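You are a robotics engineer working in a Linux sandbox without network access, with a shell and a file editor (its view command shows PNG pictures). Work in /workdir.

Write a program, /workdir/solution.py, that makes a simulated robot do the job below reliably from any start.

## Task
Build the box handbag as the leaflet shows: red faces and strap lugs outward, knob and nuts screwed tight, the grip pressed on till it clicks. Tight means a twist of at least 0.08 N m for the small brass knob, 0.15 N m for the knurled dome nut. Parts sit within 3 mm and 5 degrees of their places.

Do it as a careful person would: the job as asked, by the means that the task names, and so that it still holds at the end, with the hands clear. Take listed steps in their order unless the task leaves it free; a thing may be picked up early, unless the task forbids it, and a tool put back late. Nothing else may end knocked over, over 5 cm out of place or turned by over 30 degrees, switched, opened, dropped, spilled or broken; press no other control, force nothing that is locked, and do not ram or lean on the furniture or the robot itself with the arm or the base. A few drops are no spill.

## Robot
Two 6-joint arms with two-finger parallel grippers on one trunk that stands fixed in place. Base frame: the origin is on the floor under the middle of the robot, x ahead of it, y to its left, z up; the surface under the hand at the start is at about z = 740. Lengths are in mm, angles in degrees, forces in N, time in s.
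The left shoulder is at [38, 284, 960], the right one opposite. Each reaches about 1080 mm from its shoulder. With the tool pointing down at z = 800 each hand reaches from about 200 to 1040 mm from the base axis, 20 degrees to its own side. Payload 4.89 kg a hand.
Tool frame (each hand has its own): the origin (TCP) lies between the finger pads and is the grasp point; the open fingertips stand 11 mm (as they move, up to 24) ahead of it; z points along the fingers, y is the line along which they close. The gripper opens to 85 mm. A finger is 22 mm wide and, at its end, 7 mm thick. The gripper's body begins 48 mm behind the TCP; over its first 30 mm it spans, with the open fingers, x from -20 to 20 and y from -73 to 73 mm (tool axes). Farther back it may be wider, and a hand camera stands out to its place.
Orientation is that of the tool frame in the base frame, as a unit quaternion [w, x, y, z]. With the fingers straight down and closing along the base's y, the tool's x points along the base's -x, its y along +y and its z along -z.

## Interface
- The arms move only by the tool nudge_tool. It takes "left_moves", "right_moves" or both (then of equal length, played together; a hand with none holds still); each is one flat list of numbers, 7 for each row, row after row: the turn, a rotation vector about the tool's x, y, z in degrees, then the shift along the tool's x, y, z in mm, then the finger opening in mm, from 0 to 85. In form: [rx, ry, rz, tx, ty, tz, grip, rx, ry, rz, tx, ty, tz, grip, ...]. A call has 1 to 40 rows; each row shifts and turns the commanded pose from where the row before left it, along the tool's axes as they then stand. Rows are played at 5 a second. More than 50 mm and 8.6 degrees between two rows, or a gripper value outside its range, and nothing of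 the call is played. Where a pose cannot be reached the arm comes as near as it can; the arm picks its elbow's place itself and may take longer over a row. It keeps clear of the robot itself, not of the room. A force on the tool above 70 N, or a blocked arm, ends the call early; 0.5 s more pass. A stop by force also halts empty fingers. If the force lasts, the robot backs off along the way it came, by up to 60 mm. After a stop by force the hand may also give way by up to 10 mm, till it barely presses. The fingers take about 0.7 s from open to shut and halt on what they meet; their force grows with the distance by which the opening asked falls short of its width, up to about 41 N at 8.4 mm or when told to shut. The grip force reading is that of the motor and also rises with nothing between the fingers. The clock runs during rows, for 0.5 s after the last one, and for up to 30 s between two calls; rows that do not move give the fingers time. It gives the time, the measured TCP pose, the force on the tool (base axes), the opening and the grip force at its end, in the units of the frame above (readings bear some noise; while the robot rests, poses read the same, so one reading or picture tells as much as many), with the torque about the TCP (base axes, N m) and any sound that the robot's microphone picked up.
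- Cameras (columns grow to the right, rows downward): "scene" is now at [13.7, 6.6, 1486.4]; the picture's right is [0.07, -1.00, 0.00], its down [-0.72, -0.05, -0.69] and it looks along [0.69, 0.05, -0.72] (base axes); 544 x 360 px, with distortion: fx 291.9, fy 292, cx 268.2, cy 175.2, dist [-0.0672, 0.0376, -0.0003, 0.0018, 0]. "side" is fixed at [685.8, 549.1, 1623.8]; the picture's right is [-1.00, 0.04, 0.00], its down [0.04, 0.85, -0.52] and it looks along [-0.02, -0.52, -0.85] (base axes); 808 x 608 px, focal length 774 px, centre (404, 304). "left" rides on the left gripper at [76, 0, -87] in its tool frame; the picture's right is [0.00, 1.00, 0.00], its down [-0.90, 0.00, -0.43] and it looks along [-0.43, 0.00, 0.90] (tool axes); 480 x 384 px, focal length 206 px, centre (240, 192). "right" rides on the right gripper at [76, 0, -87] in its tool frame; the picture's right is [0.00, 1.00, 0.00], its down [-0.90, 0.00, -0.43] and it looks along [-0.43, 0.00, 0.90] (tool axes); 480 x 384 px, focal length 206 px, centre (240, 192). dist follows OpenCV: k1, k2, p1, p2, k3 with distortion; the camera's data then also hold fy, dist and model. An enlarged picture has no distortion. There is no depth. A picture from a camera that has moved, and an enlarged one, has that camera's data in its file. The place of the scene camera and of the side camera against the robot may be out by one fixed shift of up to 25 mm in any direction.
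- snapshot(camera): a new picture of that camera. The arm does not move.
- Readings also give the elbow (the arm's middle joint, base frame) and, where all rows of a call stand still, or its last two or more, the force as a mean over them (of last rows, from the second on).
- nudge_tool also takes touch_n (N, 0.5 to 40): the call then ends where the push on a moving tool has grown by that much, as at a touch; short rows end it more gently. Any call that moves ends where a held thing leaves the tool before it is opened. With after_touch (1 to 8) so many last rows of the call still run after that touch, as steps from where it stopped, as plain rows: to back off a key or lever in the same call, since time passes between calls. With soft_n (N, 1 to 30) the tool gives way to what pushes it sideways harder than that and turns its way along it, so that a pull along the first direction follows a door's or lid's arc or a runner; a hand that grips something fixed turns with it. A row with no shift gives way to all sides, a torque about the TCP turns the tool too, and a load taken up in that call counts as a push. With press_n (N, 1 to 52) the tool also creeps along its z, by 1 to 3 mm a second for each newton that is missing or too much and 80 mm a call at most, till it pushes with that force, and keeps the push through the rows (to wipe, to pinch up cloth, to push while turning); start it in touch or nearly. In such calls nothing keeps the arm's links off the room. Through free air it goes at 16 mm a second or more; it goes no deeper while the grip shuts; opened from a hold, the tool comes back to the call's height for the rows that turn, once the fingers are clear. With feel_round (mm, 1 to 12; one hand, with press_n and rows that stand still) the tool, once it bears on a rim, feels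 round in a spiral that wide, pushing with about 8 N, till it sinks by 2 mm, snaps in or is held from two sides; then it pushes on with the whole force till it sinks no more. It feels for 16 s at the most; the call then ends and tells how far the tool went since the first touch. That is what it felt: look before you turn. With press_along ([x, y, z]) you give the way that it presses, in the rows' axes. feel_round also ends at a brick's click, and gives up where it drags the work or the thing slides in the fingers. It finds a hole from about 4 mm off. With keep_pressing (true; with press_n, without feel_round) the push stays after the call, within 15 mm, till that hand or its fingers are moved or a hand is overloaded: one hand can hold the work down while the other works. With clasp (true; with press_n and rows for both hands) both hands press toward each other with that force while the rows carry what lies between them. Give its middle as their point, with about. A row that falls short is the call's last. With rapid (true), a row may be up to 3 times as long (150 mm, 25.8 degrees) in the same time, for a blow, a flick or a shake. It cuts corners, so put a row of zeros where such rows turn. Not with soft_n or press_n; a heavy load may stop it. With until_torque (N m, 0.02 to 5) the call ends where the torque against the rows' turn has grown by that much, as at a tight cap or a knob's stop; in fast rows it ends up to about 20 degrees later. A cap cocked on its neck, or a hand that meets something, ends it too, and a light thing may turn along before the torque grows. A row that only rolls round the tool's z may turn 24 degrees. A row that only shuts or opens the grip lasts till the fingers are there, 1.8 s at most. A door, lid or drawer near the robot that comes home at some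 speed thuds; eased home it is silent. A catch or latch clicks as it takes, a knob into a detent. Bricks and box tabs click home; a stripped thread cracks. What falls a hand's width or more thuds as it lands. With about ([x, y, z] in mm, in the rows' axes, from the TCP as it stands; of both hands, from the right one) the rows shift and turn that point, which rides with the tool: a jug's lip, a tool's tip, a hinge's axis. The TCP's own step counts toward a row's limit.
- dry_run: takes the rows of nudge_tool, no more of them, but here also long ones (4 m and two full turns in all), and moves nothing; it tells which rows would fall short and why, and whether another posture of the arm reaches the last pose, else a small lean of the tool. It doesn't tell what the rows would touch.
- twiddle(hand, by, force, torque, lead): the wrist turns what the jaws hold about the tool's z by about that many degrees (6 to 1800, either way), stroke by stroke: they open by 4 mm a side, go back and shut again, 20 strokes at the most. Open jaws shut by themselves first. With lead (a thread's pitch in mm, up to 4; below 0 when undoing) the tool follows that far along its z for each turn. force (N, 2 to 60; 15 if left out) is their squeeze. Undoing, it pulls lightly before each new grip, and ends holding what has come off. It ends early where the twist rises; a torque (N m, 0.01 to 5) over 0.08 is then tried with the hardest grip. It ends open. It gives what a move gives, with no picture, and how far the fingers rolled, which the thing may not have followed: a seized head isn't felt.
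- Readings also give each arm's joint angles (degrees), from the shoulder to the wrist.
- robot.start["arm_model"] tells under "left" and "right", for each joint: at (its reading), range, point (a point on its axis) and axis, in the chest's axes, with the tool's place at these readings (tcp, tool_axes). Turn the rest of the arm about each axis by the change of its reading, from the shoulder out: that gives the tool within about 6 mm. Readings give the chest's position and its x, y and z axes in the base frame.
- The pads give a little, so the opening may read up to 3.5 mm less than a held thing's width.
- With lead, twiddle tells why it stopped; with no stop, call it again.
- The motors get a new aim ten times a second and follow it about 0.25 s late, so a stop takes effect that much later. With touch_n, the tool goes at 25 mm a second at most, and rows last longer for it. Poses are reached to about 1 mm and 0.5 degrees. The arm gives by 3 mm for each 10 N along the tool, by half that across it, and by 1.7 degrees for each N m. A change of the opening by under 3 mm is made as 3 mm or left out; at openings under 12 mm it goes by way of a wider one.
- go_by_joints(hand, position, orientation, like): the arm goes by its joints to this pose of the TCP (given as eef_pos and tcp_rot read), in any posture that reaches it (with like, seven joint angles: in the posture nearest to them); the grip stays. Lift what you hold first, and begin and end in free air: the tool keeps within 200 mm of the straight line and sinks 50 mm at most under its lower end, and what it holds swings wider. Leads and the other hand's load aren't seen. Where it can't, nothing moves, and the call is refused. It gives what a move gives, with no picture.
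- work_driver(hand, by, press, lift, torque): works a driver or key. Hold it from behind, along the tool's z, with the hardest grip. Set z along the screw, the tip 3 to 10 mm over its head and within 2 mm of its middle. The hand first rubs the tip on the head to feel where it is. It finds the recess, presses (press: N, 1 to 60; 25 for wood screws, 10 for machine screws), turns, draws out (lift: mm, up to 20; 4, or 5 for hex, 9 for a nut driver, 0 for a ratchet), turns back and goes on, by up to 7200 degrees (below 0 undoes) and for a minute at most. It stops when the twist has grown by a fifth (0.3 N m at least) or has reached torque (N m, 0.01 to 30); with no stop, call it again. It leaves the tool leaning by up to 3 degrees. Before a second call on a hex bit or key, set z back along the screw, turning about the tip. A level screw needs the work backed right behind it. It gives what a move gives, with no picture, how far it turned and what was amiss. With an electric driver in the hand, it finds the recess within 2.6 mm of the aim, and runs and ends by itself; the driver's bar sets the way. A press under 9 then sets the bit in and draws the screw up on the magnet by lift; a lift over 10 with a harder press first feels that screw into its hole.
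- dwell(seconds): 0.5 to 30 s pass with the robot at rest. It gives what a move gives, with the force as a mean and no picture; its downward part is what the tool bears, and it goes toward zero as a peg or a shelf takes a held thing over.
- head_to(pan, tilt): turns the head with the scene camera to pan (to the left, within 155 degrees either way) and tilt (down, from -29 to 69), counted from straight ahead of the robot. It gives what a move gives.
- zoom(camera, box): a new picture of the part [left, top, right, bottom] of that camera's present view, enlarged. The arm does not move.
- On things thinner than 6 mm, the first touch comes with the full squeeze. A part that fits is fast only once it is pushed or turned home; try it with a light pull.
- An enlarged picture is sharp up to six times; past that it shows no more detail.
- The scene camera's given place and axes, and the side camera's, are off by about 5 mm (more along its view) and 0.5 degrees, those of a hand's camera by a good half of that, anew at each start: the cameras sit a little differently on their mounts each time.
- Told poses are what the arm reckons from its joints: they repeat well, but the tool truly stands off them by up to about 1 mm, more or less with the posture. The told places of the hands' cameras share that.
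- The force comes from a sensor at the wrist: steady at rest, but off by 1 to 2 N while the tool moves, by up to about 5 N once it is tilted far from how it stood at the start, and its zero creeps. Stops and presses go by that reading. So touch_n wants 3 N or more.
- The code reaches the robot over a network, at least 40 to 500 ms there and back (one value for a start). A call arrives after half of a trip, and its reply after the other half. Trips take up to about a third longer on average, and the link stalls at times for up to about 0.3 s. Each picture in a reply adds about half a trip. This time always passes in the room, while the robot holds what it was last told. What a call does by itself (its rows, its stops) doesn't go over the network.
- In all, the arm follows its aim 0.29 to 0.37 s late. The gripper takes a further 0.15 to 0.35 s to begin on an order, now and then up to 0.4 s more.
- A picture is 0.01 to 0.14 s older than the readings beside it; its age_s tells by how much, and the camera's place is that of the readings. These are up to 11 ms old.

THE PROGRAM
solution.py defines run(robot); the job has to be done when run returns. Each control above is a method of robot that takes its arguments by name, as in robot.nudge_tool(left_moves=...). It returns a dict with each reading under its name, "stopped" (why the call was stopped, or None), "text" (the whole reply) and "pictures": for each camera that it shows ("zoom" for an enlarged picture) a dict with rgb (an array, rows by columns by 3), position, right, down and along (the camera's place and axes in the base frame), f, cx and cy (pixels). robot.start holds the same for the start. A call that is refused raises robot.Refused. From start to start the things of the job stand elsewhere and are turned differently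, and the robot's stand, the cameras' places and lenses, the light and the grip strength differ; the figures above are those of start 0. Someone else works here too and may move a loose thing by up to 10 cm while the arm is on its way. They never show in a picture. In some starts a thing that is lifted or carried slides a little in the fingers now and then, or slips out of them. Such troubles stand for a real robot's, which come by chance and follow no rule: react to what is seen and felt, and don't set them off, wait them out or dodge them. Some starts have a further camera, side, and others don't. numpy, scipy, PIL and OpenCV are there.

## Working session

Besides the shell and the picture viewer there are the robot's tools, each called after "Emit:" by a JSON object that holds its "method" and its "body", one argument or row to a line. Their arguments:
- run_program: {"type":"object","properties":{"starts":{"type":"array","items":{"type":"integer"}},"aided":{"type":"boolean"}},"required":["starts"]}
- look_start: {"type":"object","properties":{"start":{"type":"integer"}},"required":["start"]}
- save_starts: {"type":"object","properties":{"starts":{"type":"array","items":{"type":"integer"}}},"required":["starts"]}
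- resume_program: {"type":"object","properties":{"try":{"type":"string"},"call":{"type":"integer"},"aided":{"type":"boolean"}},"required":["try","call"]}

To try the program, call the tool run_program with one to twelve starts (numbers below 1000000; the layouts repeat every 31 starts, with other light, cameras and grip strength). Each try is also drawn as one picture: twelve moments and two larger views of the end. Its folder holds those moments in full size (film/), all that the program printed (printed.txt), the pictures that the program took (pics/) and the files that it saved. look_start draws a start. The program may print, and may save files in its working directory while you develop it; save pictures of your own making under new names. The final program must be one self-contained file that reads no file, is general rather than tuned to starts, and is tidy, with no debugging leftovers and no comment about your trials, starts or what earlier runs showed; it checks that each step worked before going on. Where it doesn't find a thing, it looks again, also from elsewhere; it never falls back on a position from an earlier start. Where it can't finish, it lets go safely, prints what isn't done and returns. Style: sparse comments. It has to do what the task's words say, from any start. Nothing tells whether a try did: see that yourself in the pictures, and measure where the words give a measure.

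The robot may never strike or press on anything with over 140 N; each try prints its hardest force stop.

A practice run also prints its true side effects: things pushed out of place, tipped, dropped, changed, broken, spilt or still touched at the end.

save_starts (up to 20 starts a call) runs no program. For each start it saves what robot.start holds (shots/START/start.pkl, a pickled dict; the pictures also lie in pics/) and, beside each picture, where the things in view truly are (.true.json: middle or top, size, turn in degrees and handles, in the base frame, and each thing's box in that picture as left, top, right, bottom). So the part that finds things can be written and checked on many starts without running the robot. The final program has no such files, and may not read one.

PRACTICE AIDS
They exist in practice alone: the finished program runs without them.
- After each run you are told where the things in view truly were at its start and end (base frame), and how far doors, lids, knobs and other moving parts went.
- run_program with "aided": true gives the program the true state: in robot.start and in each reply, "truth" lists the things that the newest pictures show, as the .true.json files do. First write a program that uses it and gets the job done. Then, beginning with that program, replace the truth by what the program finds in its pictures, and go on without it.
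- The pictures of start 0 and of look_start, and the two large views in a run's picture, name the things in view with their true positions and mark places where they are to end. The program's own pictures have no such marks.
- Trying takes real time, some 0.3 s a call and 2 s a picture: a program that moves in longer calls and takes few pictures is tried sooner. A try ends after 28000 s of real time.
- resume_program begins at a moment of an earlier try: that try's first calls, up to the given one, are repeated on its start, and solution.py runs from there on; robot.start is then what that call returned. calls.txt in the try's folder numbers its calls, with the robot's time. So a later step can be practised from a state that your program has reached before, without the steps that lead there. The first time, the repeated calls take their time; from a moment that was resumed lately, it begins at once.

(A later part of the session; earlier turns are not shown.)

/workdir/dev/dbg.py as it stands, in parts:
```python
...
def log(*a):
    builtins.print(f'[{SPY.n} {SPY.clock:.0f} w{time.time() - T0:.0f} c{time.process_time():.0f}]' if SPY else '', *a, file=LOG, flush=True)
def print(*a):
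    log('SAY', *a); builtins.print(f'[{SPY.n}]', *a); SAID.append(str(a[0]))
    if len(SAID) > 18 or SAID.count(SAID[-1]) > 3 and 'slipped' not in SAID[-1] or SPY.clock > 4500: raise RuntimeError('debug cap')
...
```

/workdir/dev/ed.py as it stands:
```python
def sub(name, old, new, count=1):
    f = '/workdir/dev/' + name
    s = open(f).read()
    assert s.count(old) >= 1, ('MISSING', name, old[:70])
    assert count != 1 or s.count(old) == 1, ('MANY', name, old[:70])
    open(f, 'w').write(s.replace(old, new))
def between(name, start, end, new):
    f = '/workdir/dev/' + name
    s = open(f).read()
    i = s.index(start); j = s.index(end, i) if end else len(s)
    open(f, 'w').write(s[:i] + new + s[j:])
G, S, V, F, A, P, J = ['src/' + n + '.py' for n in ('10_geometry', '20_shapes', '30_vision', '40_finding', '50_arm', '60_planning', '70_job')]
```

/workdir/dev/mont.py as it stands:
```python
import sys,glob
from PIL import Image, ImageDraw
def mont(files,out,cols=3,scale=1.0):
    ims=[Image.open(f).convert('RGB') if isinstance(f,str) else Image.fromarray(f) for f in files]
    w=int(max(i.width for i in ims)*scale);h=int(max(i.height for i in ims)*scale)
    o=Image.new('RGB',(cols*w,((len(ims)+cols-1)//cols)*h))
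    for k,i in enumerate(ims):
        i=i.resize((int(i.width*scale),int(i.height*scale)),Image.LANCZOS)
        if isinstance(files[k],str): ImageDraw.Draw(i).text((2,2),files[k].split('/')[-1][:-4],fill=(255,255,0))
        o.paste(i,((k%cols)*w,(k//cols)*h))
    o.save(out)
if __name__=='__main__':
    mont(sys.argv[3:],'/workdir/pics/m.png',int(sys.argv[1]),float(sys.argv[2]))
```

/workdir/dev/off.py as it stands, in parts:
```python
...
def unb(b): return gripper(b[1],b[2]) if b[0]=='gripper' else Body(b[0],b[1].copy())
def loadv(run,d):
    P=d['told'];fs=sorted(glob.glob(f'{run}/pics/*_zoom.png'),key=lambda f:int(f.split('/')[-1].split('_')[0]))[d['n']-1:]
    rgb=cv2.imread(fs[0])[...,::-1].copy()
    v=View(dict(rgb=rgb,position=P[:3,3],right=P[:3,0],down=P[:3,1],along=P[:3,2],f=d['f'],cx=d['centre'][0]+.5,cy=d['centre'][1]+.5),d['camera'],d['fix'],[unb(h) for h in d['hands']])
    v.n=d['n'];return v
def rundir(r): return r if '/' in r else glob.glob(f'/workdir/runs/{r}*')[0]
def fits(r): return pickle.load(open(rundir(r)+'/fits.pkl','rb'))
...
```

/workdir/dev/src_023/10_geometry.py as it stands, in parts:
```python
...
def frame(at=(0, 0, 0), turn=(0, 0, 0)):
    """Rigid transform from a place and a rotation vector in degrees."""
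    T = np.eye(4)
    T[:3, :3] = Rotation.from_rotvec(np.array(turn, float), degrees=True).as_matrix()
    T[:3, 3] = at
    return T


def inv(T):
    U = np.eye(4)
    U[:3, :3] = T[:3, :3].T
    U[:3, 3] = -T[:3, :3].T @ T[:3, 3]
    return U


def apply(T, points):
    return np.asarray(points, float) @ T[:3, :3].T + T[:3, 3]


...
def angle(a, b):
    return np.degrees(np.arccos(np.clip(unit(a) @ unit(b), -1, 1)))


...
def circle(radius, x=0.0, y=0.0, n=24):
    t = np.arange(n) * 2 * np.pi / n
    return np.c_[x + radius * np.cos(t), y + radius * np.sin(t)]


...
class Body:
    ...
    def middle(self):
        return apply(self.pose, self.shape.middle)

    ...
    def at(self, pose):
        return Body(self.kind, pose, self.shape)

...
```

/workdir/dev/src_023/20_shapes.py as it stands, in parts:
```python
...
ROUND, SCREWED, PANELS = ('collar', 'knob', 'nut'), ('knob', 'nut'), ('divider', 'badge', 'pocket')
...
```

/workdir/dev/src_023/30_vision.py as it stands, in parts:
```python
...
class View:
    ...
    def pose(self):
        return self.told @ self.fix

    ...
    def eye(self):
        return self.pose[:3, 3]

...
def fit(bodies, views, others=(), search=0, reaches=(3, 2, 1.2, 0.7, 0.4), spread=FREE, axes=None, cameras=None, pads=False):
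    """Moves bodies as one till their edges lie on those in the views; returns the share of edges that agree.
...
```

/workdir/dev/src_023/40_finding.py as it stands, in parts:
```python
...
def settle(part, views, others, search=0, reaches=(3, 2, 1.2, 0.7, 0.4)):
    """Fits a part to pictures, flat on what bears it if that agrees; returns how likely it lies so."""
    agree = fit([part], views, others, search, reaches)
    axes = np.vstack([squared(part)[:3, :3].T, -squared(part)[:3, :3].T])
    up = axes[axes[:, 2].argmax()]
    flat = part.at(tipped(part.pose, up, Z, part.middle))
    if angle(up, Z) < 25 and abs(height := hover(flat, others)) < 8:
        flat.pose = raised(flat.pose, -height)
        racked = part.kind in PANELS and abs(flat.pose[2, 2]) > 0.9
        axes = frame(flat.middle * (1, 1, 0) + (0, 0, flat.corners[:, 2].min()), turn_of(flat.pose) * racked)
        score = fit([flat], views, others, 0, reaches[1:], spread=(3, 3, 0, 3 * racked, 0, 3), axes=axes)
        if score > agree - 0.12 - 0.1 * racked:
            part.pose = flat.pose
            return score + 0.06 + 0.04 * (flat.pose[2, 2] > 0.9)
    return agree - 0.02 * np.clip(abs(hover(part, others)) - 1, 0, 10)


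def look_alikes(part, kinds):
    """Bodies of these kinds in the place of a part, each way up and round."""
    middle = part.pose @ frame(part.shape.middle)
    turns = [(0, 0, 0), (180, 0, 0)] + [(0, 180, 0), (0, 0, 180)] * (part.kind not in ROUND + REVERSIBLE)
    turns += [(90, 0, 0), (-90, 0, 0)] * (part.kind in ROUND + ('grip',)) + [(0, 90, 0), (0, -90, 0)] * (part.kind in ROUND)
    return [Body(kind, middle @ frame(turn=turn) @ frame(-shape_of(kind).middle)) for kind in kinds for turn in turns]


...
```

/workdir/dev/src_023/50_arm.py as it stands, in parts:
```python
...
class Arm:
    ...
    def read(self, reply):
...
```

```bash
cd /workdir; export OMP_NUM_THREADS=1 OPENBLAS_NUM_THREADS=1; cat > dev/loc.py <<'E'
exec(open('/workdir/dev/off.py').read())
import time
def locate(guides, views, others, turn, centre):
    best=(0,np.eye(4))
    for shift in [(0,0), *circle(1.5, n=6)]:
        marks=[b.at(frame((*shift,0))@b.pose) for b in guides]
        score=fit(marks,views,others,reaches=(1.2,0.7,0.4,0.3),spread=(2,2,0,0,0,turn))
        motion=marks[0].pose@inv(guides[0].pose)
        score-=0.02*np.linalg.norm(apply(motion,centre)-centre)**2/2
        if score>best[0]: best=score,motion
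    return best
for run in sys.argv[1:]:
    FF=fits(run); t=time.time(); n=0
    for i,f in enumerate(FF):
        if f['who']=='sight' or f['who']=='verify' and f['before'][0][0]=='base':
            B=[unb(b) for b in f['before']];V=[loadv(rundir(run),v) for v in f['views']];O=[unb(b) for b in f['others']]
            c=B[0].middle
            s,m=locate(B,V,O,int(f['who']=='verify'),c)
            old=unb(f['after'][0]).middle-c; new=apply(m,c)-c; n+=1
            if np.linalg.norm(old-new)>0.3 or s<0.6: print(run,i,f['who'],B[0].kind,len(B),'last',O[-1].kind if O else '', 'old',round(f['agree'],2),old[:2],'new',round(s,2),new[:2],'at',(c+new)[:2],flush=True)
    print(run,n,'fits',round(time.time()-t))
E
python3 dev/loc.py 023_start11 023_start16 023_start18 023_start14 023_start5 023_start12 023_start15 023_start4
```

```text
023_start11 296 verify base 2 last nut old 0.67 [-0.66  3.98] new 0.8 [-0.36  0.24] at [669.41   0.51]
023_start11 315 verify base 2 last nut old 0.0 [0. 0.] new 0 [0. 0.] at [669.11   4.25]
023_start11 316 verify base 15 last nut old 0.47 [ 1.37 -1.8 ] new 0.42 [ 1.37 -0.23] at [670.47   4.02]
023_start11 31 fits 12
023_start16 16 sight tips 2 last  old 0.67 [-0.54  0.14] new 0.89 [-0.07  0.25] at [770.55   0.07]
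023_start16 196 sight tips 2 last knob old 0.57 [ 0.6  -0.83] new 0.81 [ 0.42 -0.24] at [770.65  -1.45]
023_start16 312 sight tips 2 last nut old 0.58 [ 2.29 -3.6 ] new 0.68 [0.03 0.04] at [770.4    0.01]
023_start16 317 sight tips 2 last nut old 0.6 [ 2.38 -3.63] new 0.68 [0.06 0.05] at [770.43   0.02]
023_start16 327 verify base 2 last nut old 0.0 [0. 0.] new 0 [0. 0.] at [770.37  -0.04]
023_start16 328 verify base 15 last nut old 0.55 [ 0.56 -0.57] new 0.54 [ 0.56 -0.59] at [770.93  -0.62]
023_start16 340 sight handle 1 last nut old 0.58 [ 0.85 -0.27] new 0.58 [ 0.16 -2.18] at [771.09  -2.96]
023_start16 367 sight handle 1 last nut old 0.59 [ 1.73 -0.75] new 0.58 [ 1.11 -0.78] at [772.03  -1.56]
023_start16 407 verify base 2 last grip old 0.0 [0. 0.] new 0 [0. 0.] at [770.37  -0.04]
023_start16 408 verify base 16 last grip old 0.42 [ 1.   -0.68] new 0.49 [ 1.45 -0.67] at [771.82  -0.71]
023_start16 42 fits 16
023_start18 177 sight tips 2 last lug old 0.61 [ 0.38 -0.8 ] new 0.75 [ 0.37 -1.22] at [671.41  -1.25]
023_start18 311 verify base 2 last nut old 0.0 [0. 0.] new 0 [0. 0.] at [671.31   0.16]
023_start18 312 verify base 15 last nut old 0.53 [ 0.53 -1.79] new 0.5 [ 0.43 -1.76] at [671.74  -1.61]
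023_start18 333 verify base 2 last grip old 0.0 [0. 0.] new 0 [0. 0.] at [671.31   0.16]
023_start18 334 verify base 16 last grip old 0.61 [ 0.64 -0.43] new 0.6 [ 0.63 -0.49] at [671.93  -0.33]
023_start18 34 fits 11
023_start14 16 sight tips 2 last  old 0.69 [-0.13  0.25] new 0.88 [0.16 0.32] at [620.94 -99.69]
023_start14 94 verify base 2 last badge old 0.64 [-0.02 -0.31] new 0.67 [-0.06  0.78] at [620.91 -99.06]
023_start14 334 verify base 2 last nut old 0.0 [0. 0.] new 0 [0. 0.] at [620.19 -99.56]
023_start14 335 verify base 15 last nut old 0.58 [ 2.28 -0.17] new 0.52 [ 2.21 -0.15] at [622.39 -99.71]
023_start14 347 sight handle 1 last nut old 0.61 [-2.91  0.27] new 0.53 [-2.88  0.27] at [620.3  -99.85]
023_start14 352 verify base 2 last grip old 0.0 [0. 0.] new 0 [0. 0.] at [622.47 -99.73]
023_start14 353 verify base 16 last grip old 0.48 [-2.3   0.63] new 0.35 [-2.01  0.6 ] at [620.45 -99.13]
023_start14 34 fits 13
023_start5 49 sight tips 2 last end old 0.84 [-1.89 -1.06] new 0.58 [-1.41 -0.96] at [768.43  -0.38]
023_start5 117 verify base 2 last pocket old 0.59 [-0.16  0.24] new 0.63 [-0.22  0.99] at [768.89  -0.08]
023_start5 152 verify base 2 last top old 0.64 [-0.11 -0.19] new 0.71 [-0.16 -0.5 ] at [768.91  -2.08]
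023_start5 244 verify base 2 last collar old 0.63 [0.43 2.13] new 0.55 [0.5  1.17] at [769.79  -0.7 ]
023_start5 316 verify base 2 last nut old 0.0 [0. 0.] new 0 [0. 0.] at [770.67  -0.71]
023_start5 317 verify base 15 last nut old 0.55 [-0.79 -1.88] new 0.52 [-0.88 -1.51] at [769.8   -2.22]
023_start5 340 verify base 2 last grip old 0.0 [0. 0.] new 0 [0. 0.] at [770.67  -0.71]
023_start5 341 verify base 16 last grip old 0.57 [-0.67 -1.45] new 0.55 [-0.7  -1.48] at [769.97  -2.19]
023_start5 39 fits 13
023_start12 166 sight tips 2 last knob old 0.64 [ 0.43 -0.42] new 0.86 [0.36 0.  ] at [570.4  -49.66]
023_start12 287 verify base 2 last nut old 0.0 [0. 0.] new 0 [0. 0.] at [570.24 -49.53]
023_start12 288 verify base 15 last nut old 0.53 [-0.47 -0.55] new 0.57 [-0.76 -0.49] at [569.48 -50.02]
023_start12 300 sight handle 1 last nut old 0.74 [-0.25  1.47] new 0.75 [-0.32 -0.27] at [570.   -50.35]
023_start12 305 verify base 2 last grip old 0.0 [0. 0.] new 0 [0. 0.] at [570.24 -49.53]
023_start12 34 fits 9
023_start15 313 verify base 2 last nut old 0.0 [0. 0.] new 0 [0. 0.] at [569.18   1.02]
023_start15 356 verify base 2 last grip old 0.0 [0. 0.] new 0 [0. 0.] at [569.97   0.12]
023_start15 34 fits 11
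023_start4 285 verify base 2 last nut old 0.0 [0. 0.] new 0 [0. 0.] at [669.51 -50.5 ]
023_start4 286 verify base 15 last nut old 0.54 [0.86 0.1 ] new 0.54 [0.59 0.11] at [670.1  -50.39]
023_start4 303 verify base 2 last grip old 0.0 [0. 0.] new 0 [0. 0.] at [669.51 -50.5 ]
023_start4 304 verify base 16 last grip old 0.54 [0.86 0.29] new 0.56 [0.6  0.31] at [670.11 -50.19]
023_start4 34 fits 8
```

```bash
cd /workdir; export OMP_NUM_THREADS=1 OPENBLAS_NUM_THREADS=1; ls -d runs/02[0-3]*; cat > dev/loc2.py <<'E'
exec(open('/workdir/dev/off.py').read())
import time,re
def locate(guides, views, others, turn, centre):
    best=(-9,np.eye(4))
    for shift,search in [((0,0),3),((0,0),0), *[(s,0) for s in circle(1.5, n=6)]]:
        marks=[b.at(frame((*shift,0))@b.pose) for b in guides]
        score=fit(marks,views,others,search,reaches=(1.2,0.7,0.4,0.3),spread=(2,2,0,0,0,turn))
        motion=marks[0].pose@inv(guides[0].pose)
        score-=0.01*np.linalg.norm(apply(motion,centre)-centre)**2
        if score>best[0]: best=score,motion
    return best
R={}
for run in sys.argv[1:]:
    FF=fits(run); L=open(rundir(run)+'/log.txt').read().split('\n')
    for i,f in enumerate(FF):
        if f['who']=='verify' and f['before'][0][0]=='base' and len(f['before'])==15:
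            k=[j for j,l in enumerate(L) if f'FIT{i} ' in l][0]
            l=[l for l in L[k:] if ' seated ' in l and 'TRUTH' in l][0]
            T=eval(l.split('TRUTH')[1]); 
            if len(T)<2: continue
            true=np.mean([t[0] for t in T],axis=0)[:2]
            B=[unb(b) for b in f['before']];V=[loadv(rundir(run),v) for v in f['views']];O=[unb(b) for b in f['others']]
            c=B[0].middle; A=B+O; out=f'{run} {i} prior {c[:2]-true}'
            for name,kinds in (('all',None),('nut',('nut',)),('hn',('handle','nut')),('h',('handle',)),('top',('top','knob')),('thn',('top','knob','handle','nut','lug')),('base',('base',))):
                G=[b for b in A if not kinds or b.kind in kinds]
                s,m=locate(G,V,[b for b in A if b not in G],1,c); e=apply(m,c)[:2]-true; R.setdefault(name,[]).append(e)
                out+=f' | {name} {s:.2f} {e.round(1)}'
            R.setdefault('prior',[]).append(c[:2]-true)
            print(out,flush=True)
for k,v in R.items(): print(k,np.sqrt((np.array(v)**2).mean(axis=0)),np.abs(v).max(axis=0))
E
python3 dev/loc2.py $(for d in runs/02[1-3]*; do [ -f $d/fits.pkl ] && basename $d; done)
```

```text
runs/020_start11
runs/020_start13
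runs/020_start16
runs/020_start18
runs/020_start3
runs/020_start4
runs/020_start7
runs/020_start9
runs/021_start0
runs/021_start1
runs/021_start10
runs/021_start13
runs/021_start16
runs/021_start18
runs/021_start2
runs/021_start3
runs/021_start4
runs/021_start5
runs/021_start6
runs/021_start8
runs/022_start1
runs/022_start10
runs/022_start13
runs/022_start16
runs/022_start18
runs/022_start2
runs/022_start4
runs/022_start5
runs/022_start6
runs/022_start8
runs/023_start11
runs/023_start12
runs/023_start14
runs/023_start15
runs/023_start16
runs/023_start18
runs/023_start4
runs/023_start5
runs/023_start7
runs/023_start9
022_start10 301 prior [-27.39  -1.28] | all 0.50 [-26.   -1.3] | nut 0.40 [-26.8  -1.6] | hn 0.51 [-26.   -1.1] | h 0.59 [-26.   -1.7] | top 0.71 [-26.1  -0.6] | thn 0.46 [-26.1  -1.3] | base -0.00 [-27.4  -1.3]
022_start10 334 prior [ 0.11 -0.28] | all 0.56 [0.7 0.3] | nut 0.74 [ 0.  -0.2] | hn 0.62 [ 0.7 -0.2] | h 0.62 [ 0.7 -0.2] | top 0.74 [0.5 0.8] | thn 0.53 [0.5 0.2] | base -0.00 [ 0.1 -0.3]
022_start13 321 prior [-1.76 -0.97] | all 0.53 [-0.2 -0.3] | nut 0.72 [ 0.2 -0.8] | hn 0.59 [-0.2 -0.7] | h 0.57 [-0.2  0.1] | top 0.64 [0.9 1.3] | thn 0.49 [-0.3 -0.4] | base -0.00 [-1.8 -1. ]
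022_start2 260 prior [-0.4   0.09] | all 0.56 [-0.4  0.5] | nut 0.78 [-0.2  0.2] | hn 0.64 [-0.6  0.2] | h 0.67 [-0.8  0.6] | top 0.73 [0.4 1.6] | thn 0.54 [-0.5  0.3] | base -0.00 [-0.4  0.1]
022_start6 286 prior [-0.55  0.45] | all 0.55 [ 0.3 -1.2] | nut 0.67 [ 0.2 -1.3] | hn 0.57 [-0.8 -1.2] | h 0.64 [-0.8 -0.6] | top 0.75 [ 0.8 -0.6] | thn 0.45 [ 0.2 -1. ] | base -0.00 [-0.6  0.5]
022_start8 302 prior [-0.96  1.01] | all 0.50 [-1.   0.3] | nut 0.73 [ 0.4 -0.2] | hn 0.58 [-1.   0.6] | h 0.68 [-1.   0.6] | top 0.77 [-1.7  1.6] | thn 0.49 [-1.2  1.4] | base -0.00 [-1.  1.]
023_start11 316 prior [-1.39  4.25] | all 0.42 [-0.   2.5] | nut 0.49 [-0.2  3.2] | hn 0.39 [-0.5 -0.6] | h 0.47 [-0.4  0.1] | top 0.53 [-0.2  3.3] | thn 0.42 [-0.1  2.6] | base -0.00 [-1.4  4.2]
023_start12 288 prior [0.24 0.47] | all 0.56 [-0.5 -0. ] | nut 0.70 [ 0.5 -0.5] | hn 0.60 [ 0.2 -0.5] | h 0.64 [0.1 0.6] | top 0.76 [-0.6  0.5] | thn 0.53 [-0.  -0.1] | base -0.00 [0.2 0.5]
023_start14 335 prior [-0.81  0.44] | all 0.52 [1.4 0.2] | nut 0.67 [ 1.2 -0. ] | hn 0.58 [0.8 0.1] | h 0.57 [0.8 0.9] | top 0.69 [1.4 0.1] | thn 0.52 [0.9 0.3] | base -0.00 [-0.8  0.4]
023_start15 314 prior [-0.82  1.02] | all 0.61 [-0.  0.] | nut 0.65 [ 0.5 -0.1] | hn 0.57 [-0.3  0.9] | h 0.63 [-0.3  1. ] | top 0.78 [-0.2  0. ] | thn 0.58 [-0.2  0.1] | base -0.00 [-0.8  1. ]
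023_start16 328 prior [-0.13  0.96] | all 0.52 [0.5 0.3] | nut 0.64 [ 0.1 -0.2] | hn 0.49 [0.4 1.1] | h 0.57 [0.4 1.2] | top 0.77 [0.4 1. ] | thn 0.48 [0.5 0.3] | base -0.00 [-0.1  1. ]
023_start18 312 prior [0.31 1.16] | all 0.52 [ 0.7 -0.7] | nut 0.75 [ 1.5 -0.9] | hn 0.53 [ 0.6 -0.6] | h 0.58 [0.6 0. ] | top 0.69 [ 0.9 -1. ] | thn 0.50 [ 0.8 -0.7] | base -0.00 [0.3 1.2]
023_start4 286 prior [-0.49  0.5 ] | all 0.54 [0.1 0.5] | nut 0.78 [-0.  -0.1] | hn 0.66 [-0.1  0. ] | h 0.65 [0.1 0.5] | top 0.36 [0.2 0.5] | thn 0.48 [0.  0.3] | base -0.00 [-0.5  0.5]
023_start5 317 prior [0.67 0.29] | all 0.53 [-0.2 -1.3] | nut 0.65 [ 1.3 -1.1] | hn 0.53 [-0.  -0.6] | h 0.62 [-0.  -0.5] | top 0.76 [-0.3 -1.4] | thn 0.56 [-0.3 -1.3] | base -0.00 [0.7 0.3]
all [6.98 0.94] [26.02  2.47]
nut [7.2  1.12] [26.81  3.18]
hn [6.97 0.7 ] [25.99  1.19]
h [6.96 0.75] [25.96  1.69]
top [7.02 1.29] [26.1   3.31]
thn [6.99 1.02] [26.06  2.63]
base [7.36 1.36] [27.39  4.25]
prior [7.36 1.36] [27.39  4.25]
```

```bash
cd /workdir; export OMP_NUM_THREADS=1 OPENBLAS_NUM_THREADS=1; cat > /tmp/e1.py <<'E'
exec(open('/workdir/dev/ed.py').read())
sub(F, '''        if score > agree - 0.12 - 0.1 * racked:
            part.pose = flat.pose
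            return score + 0.06 + 0.04 * (flat.pose[2, 2] > 0.9)
''', '''        if angle(up, Z) < 5 and abs(height) < 4:
            score = max(score, agree - 0.11)
        if score > agree - 0.12 - 0.1 * racked:
            part.pose = flat.pose
            return score + 0.06 + 0.04 * (flat.pose[2, 2] > 0.9)
''')
E
python3 /tmp/e1.py
cat > dev/kn.py <<'E'
exec(open('/workdir/dev/off.py').read())
import time
for run in sys.argv[1:]:
    FF=fits(run); last=None
    for i,f in enumerate(FF):
        if f['who']=='inspect' and f['before'][0][0] in SCREWED and f['n']!=last:
            last=f['n']
            B=unb(f['before'][0]);V=[loadv(rundir(run),v) for v in f['views']];O=[unb(b) for b in f['others']]
            O=[b for b in O if np.linalg.norm(b.middle-B.middle)>3]
            out=f'{run} {i} {B.kind} {B.middle.round()}'
            for kind in SCREWED:
                op=look_alikes(B,[kind]); sc=[settle(b,V,O,8) for b in op]; k=np.argmax(sc)
                out+=f' | {kind} {sc[k]:.2f} t{angle(op[k].pose[:3,2],Z):.0f}'
            print(out,flush=True)
E
time python3 dev/kn.py $(for d in runs/02[23]*; do [ -f $d/fits.pkl ] && basename $d; done)
```

```text
022_start1 120 knob [615. -65. 757.] | knob 0.89 t0 | nut 0.53 t0
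022_start1 128 knob [ 541. -150.  757.] | knob 0.86 t0 | nut 0.50 t0
022_start10 120 knob [547.  68. 757.] | knob 0.91 t0 | nut 0.50 t0
022_start10 127 knob [548.  68. 757.] | knob 0.98 t0 | nut 0.52 t0
022_start10 270 nut [546. 274. 758.] | knob 0.55 t90 | nut 0.89 t0
022_start10 288 nut [397.  19. 751.] | knob 0.47 t90 | nut 0.88 t0
022_start10 307 nut [676. -87. 759.] | knob 0.68 t0 | nut 0.87 t0
022_start10 315 nut [ 610. -210.  759.] | knob 0.60 t180 | nut 0.89 t0
022_start10 321 nut [ 609. -210.  761.] | knob 0.57 t90 | nut 0.87 t0
022_start13 126 knob [703. -38. 757.] | knob 0.95 t0 | nut 0.46 t0
022_start13 134 knob [640.  49. 757.] | knob 0.95 t0 | nut 0.50 t0
022_start13 248 nut [915. 202. 755.] | knob 0.51 t144 | nut 0.86 t122
022_start13 256 nut [640.  49. 759.] | knob 0.56 t180 | nut 0.91 t180
022_start13 262 nut [638.  49. 759.] | knob 0.49 t0 | nut 0.89 t180
022_start13 270 nut [640.  49. 760.] | knob 0.50 t90 | nut 0.94 t90
022_start13 276 nut [639.  47. 760.] | knob 0.49 t0 | nut 0.93 t90
022_start13 284 nut [640.  49. 759.] | knob 0.56 t180 | nut 0.92 t0
022_start13 290 nut [640.  48. 759.] | knob 0.57 t180 | nut 0.92 t0
022_start13 308 nut [582. -59. 759.] | knob 0.54 t0 | nut 0.90 t0
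022_start18 120 knob [615. -65. 757.] | knob 0.89 t0 | nut 0.53 t0
022_start18 128 knob [ 541. -150.  757.] | knob 0.86 t0 | nut 0.50 t0
022_start2 124 knob [517.   8. 757.] | knob 0.90 t0 | nut 0.49 t0
022_start2 229 nut [739. 327. 759.] | knob 0.60 t90 | nut 0.86 t0
022_start2 247 nut [ 711. -310.  758.] | knob 0.61 t0 | nut 0.88 t0
022_start6 125 knob [ 506. -119.  757.] | knob 0.91 t0 | nut 0.49 t0
022_start6 247 nut [630.  37. 758.] | knob 0.56 t180 | nut 0.87 t0
022_start6 255 nut [490.  50. 759.] | knob 0.60 t0 | nut 0.84 t0
022_start6 273 nut [ 446. -182.  759.] | knob 0.50 t0 | nut 0.89 t0
022_start8 133 knob [660. 129. 757.] | knob 0.82 t0 | nut 0.54 t0
022_start8 141 knob [589. 200. 757.] | knob 0.86 t0 | nut 0.50 t0
022_start8 262 nut [513.  11. 759.] | knob 0.64 t0 | nut 0.89 t0
022_start8 280 nut [528. -66. 759.] | knob 0.57 t0 | nut 0.87 t0
022_start8 289 nut [528. -65. 759.] | knob 0.59 t0 | nut 0.86 t0
023_start11 127 knob [614. -15. 757.] | knob 0.97 t0 | nut 0.55 t0
023_start11 135 knob [ 540. -150.  757.] | knob 0.83 t0 | nut 0.50 t0
023_start11 267 nut [ 672. -153.  758.] | knob 0.62 t0 | nut 0.86 t0
023_start11 275 nut [ 449. -103.  750.] | knob 0.49 t0 | nut 0.88 t0
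023_start11 283 nut [ 510. -150.  759.] | knob 0.51 t90 | nut 0.85 t0
023_start11 302 nut [ 630. -210.  759.] | knob 0.53 t90 | nut 0.89 t0
023_start11 322 nut [670. -89. 883.] | knob 0.60 t0 | nut 0.86 t0
023_start12 133 knob [513. -58. 757.] | knob 0.91 t0 | nut 0.55 t0
023_start12 141 knob [ 440. -200.  757.] | knob 0.85 t0 | nut 0.52 t0
023_start12 247 nut [475.  93. 758.] | knob 0.56 t90 | nut 0.89 t0
023_start12 266 nut [ 580. -200.  759.] | knob 0.59 t0 | nut 0.90 t0
023_start12 274 nut [ 560. -260.  759.] | knob 0.58 t90 | nut 0.90 t0
023_start14 166 knob [ 557. -141.  757.] | knob 0.98 t0 | nut 0.51 t0
023_start14 175 knob [ 526. -193.  757.] | knob 0.94 t0 | nut 0.53 t0
023_start14 302 nut [430.  84. 759.] | knob 0.57 t90 | nut 0.88 t0
023_start14 321 nut [415. 159. 759.] | knob 0.53 t0 | nut 0.85 t0
023_start15 146 knob [407. -76. 757.] | knob 0.90 t0 | nut 0.50 t0
023_start15 259 nut [644.  81. 758.] | knob 0.62 t180 | nut 0.87 t0
023_start15 267 nut [440. 150. 759.] | knob 0.54 t180 | nut 0.85 t0
023_start15 273 nut [439. 149. 761.] | knob 0.61 t180 | nut 0.85 t0
023_start15 292 nut [628. -71. 758.] | knob 0.55 t0 | nut 0.87 t0
023_start15 300 nut [ 560. -210.  758.] | knob 0.58 t180 | nut 0.85 t0
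023_start16 171 knob [608. -83. 757.] | knob 0.84 t0 | nut 0.45 t0
023_start16 285 nut [674. 285. 758.] | knob 0.55 t90 | nut 0.83 t0
023_start16 304 nut [ 873. -228.  759.] | knob 0.54 t75 | nut 0.86 t0
023_start18 127 knob [615. -66. 757.] | knob 0.90 t0 | nut 0.55 t0
023_start18 135 knob [ 541. -150.  757.] | knob 0.90 t0 | nut 0.53 t0
023_start18 251 nut [824.  93. 750.] | knob 0.55 t90 | nut 0.76 t180
023_start18 259 nut [571. 180. 760.] | knob 0.57 t180 | nut 0.94 t90
023_start18 265 nut [574. 178. 760.] | knob 0.58 t90 | nut 0.92 t90
023_start18 273 nut [571. 180. 759.] | knob 0.59 t90 | nut 0.87 t0
023_start18 279 nut [572. 180. 759.] | knob 0.59 t90 | nut 0.88 t0
023_start18 298 nut [ 627. -174.  758.] | knob 0.56 t0 | nut 0.87 t0
023_start4 139 knob [ 588. -118.  757.] | knob 0.92 t0 | nut 0.48 t0
023_start4 253 nut [491. 135. 759.] | knob 0.49 t180 | nut 0.87 t0
023_start4 272 nut [ 539. -379.  759.] | knob 0.62 t0 | nut 0.90 t0
023_start5 158 knob [597.  80. 757.] | knob 0.78 t0 | nut 0.44 t0
023_start5 284 nut [593. 173. 758.] | knob 0.52 t0 | nut 0.87 t0
023_start5 303 nut [ 708. -143.  759.] | knob 0.53 t180 | nut 0.88 t0
023_start7 134 knob [ 473. -129.  757.] | knob 0.54 t0 | nut 0.85 t0
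023_start7 143 knob [ 473. -130.  757.] | knob 0.55 t0 | nut 0.85 t0
023_start7 152 knob [ 472. -131.  757.] | knob 0.57 t0 | nut 0.85 t0
023_start7 161 knob [ 471. -130.  757.] | knob 0.58 t0 | nut 0.87 t0
real	2m5.904s
user	1m56.641s
sys	0m8.838s
```

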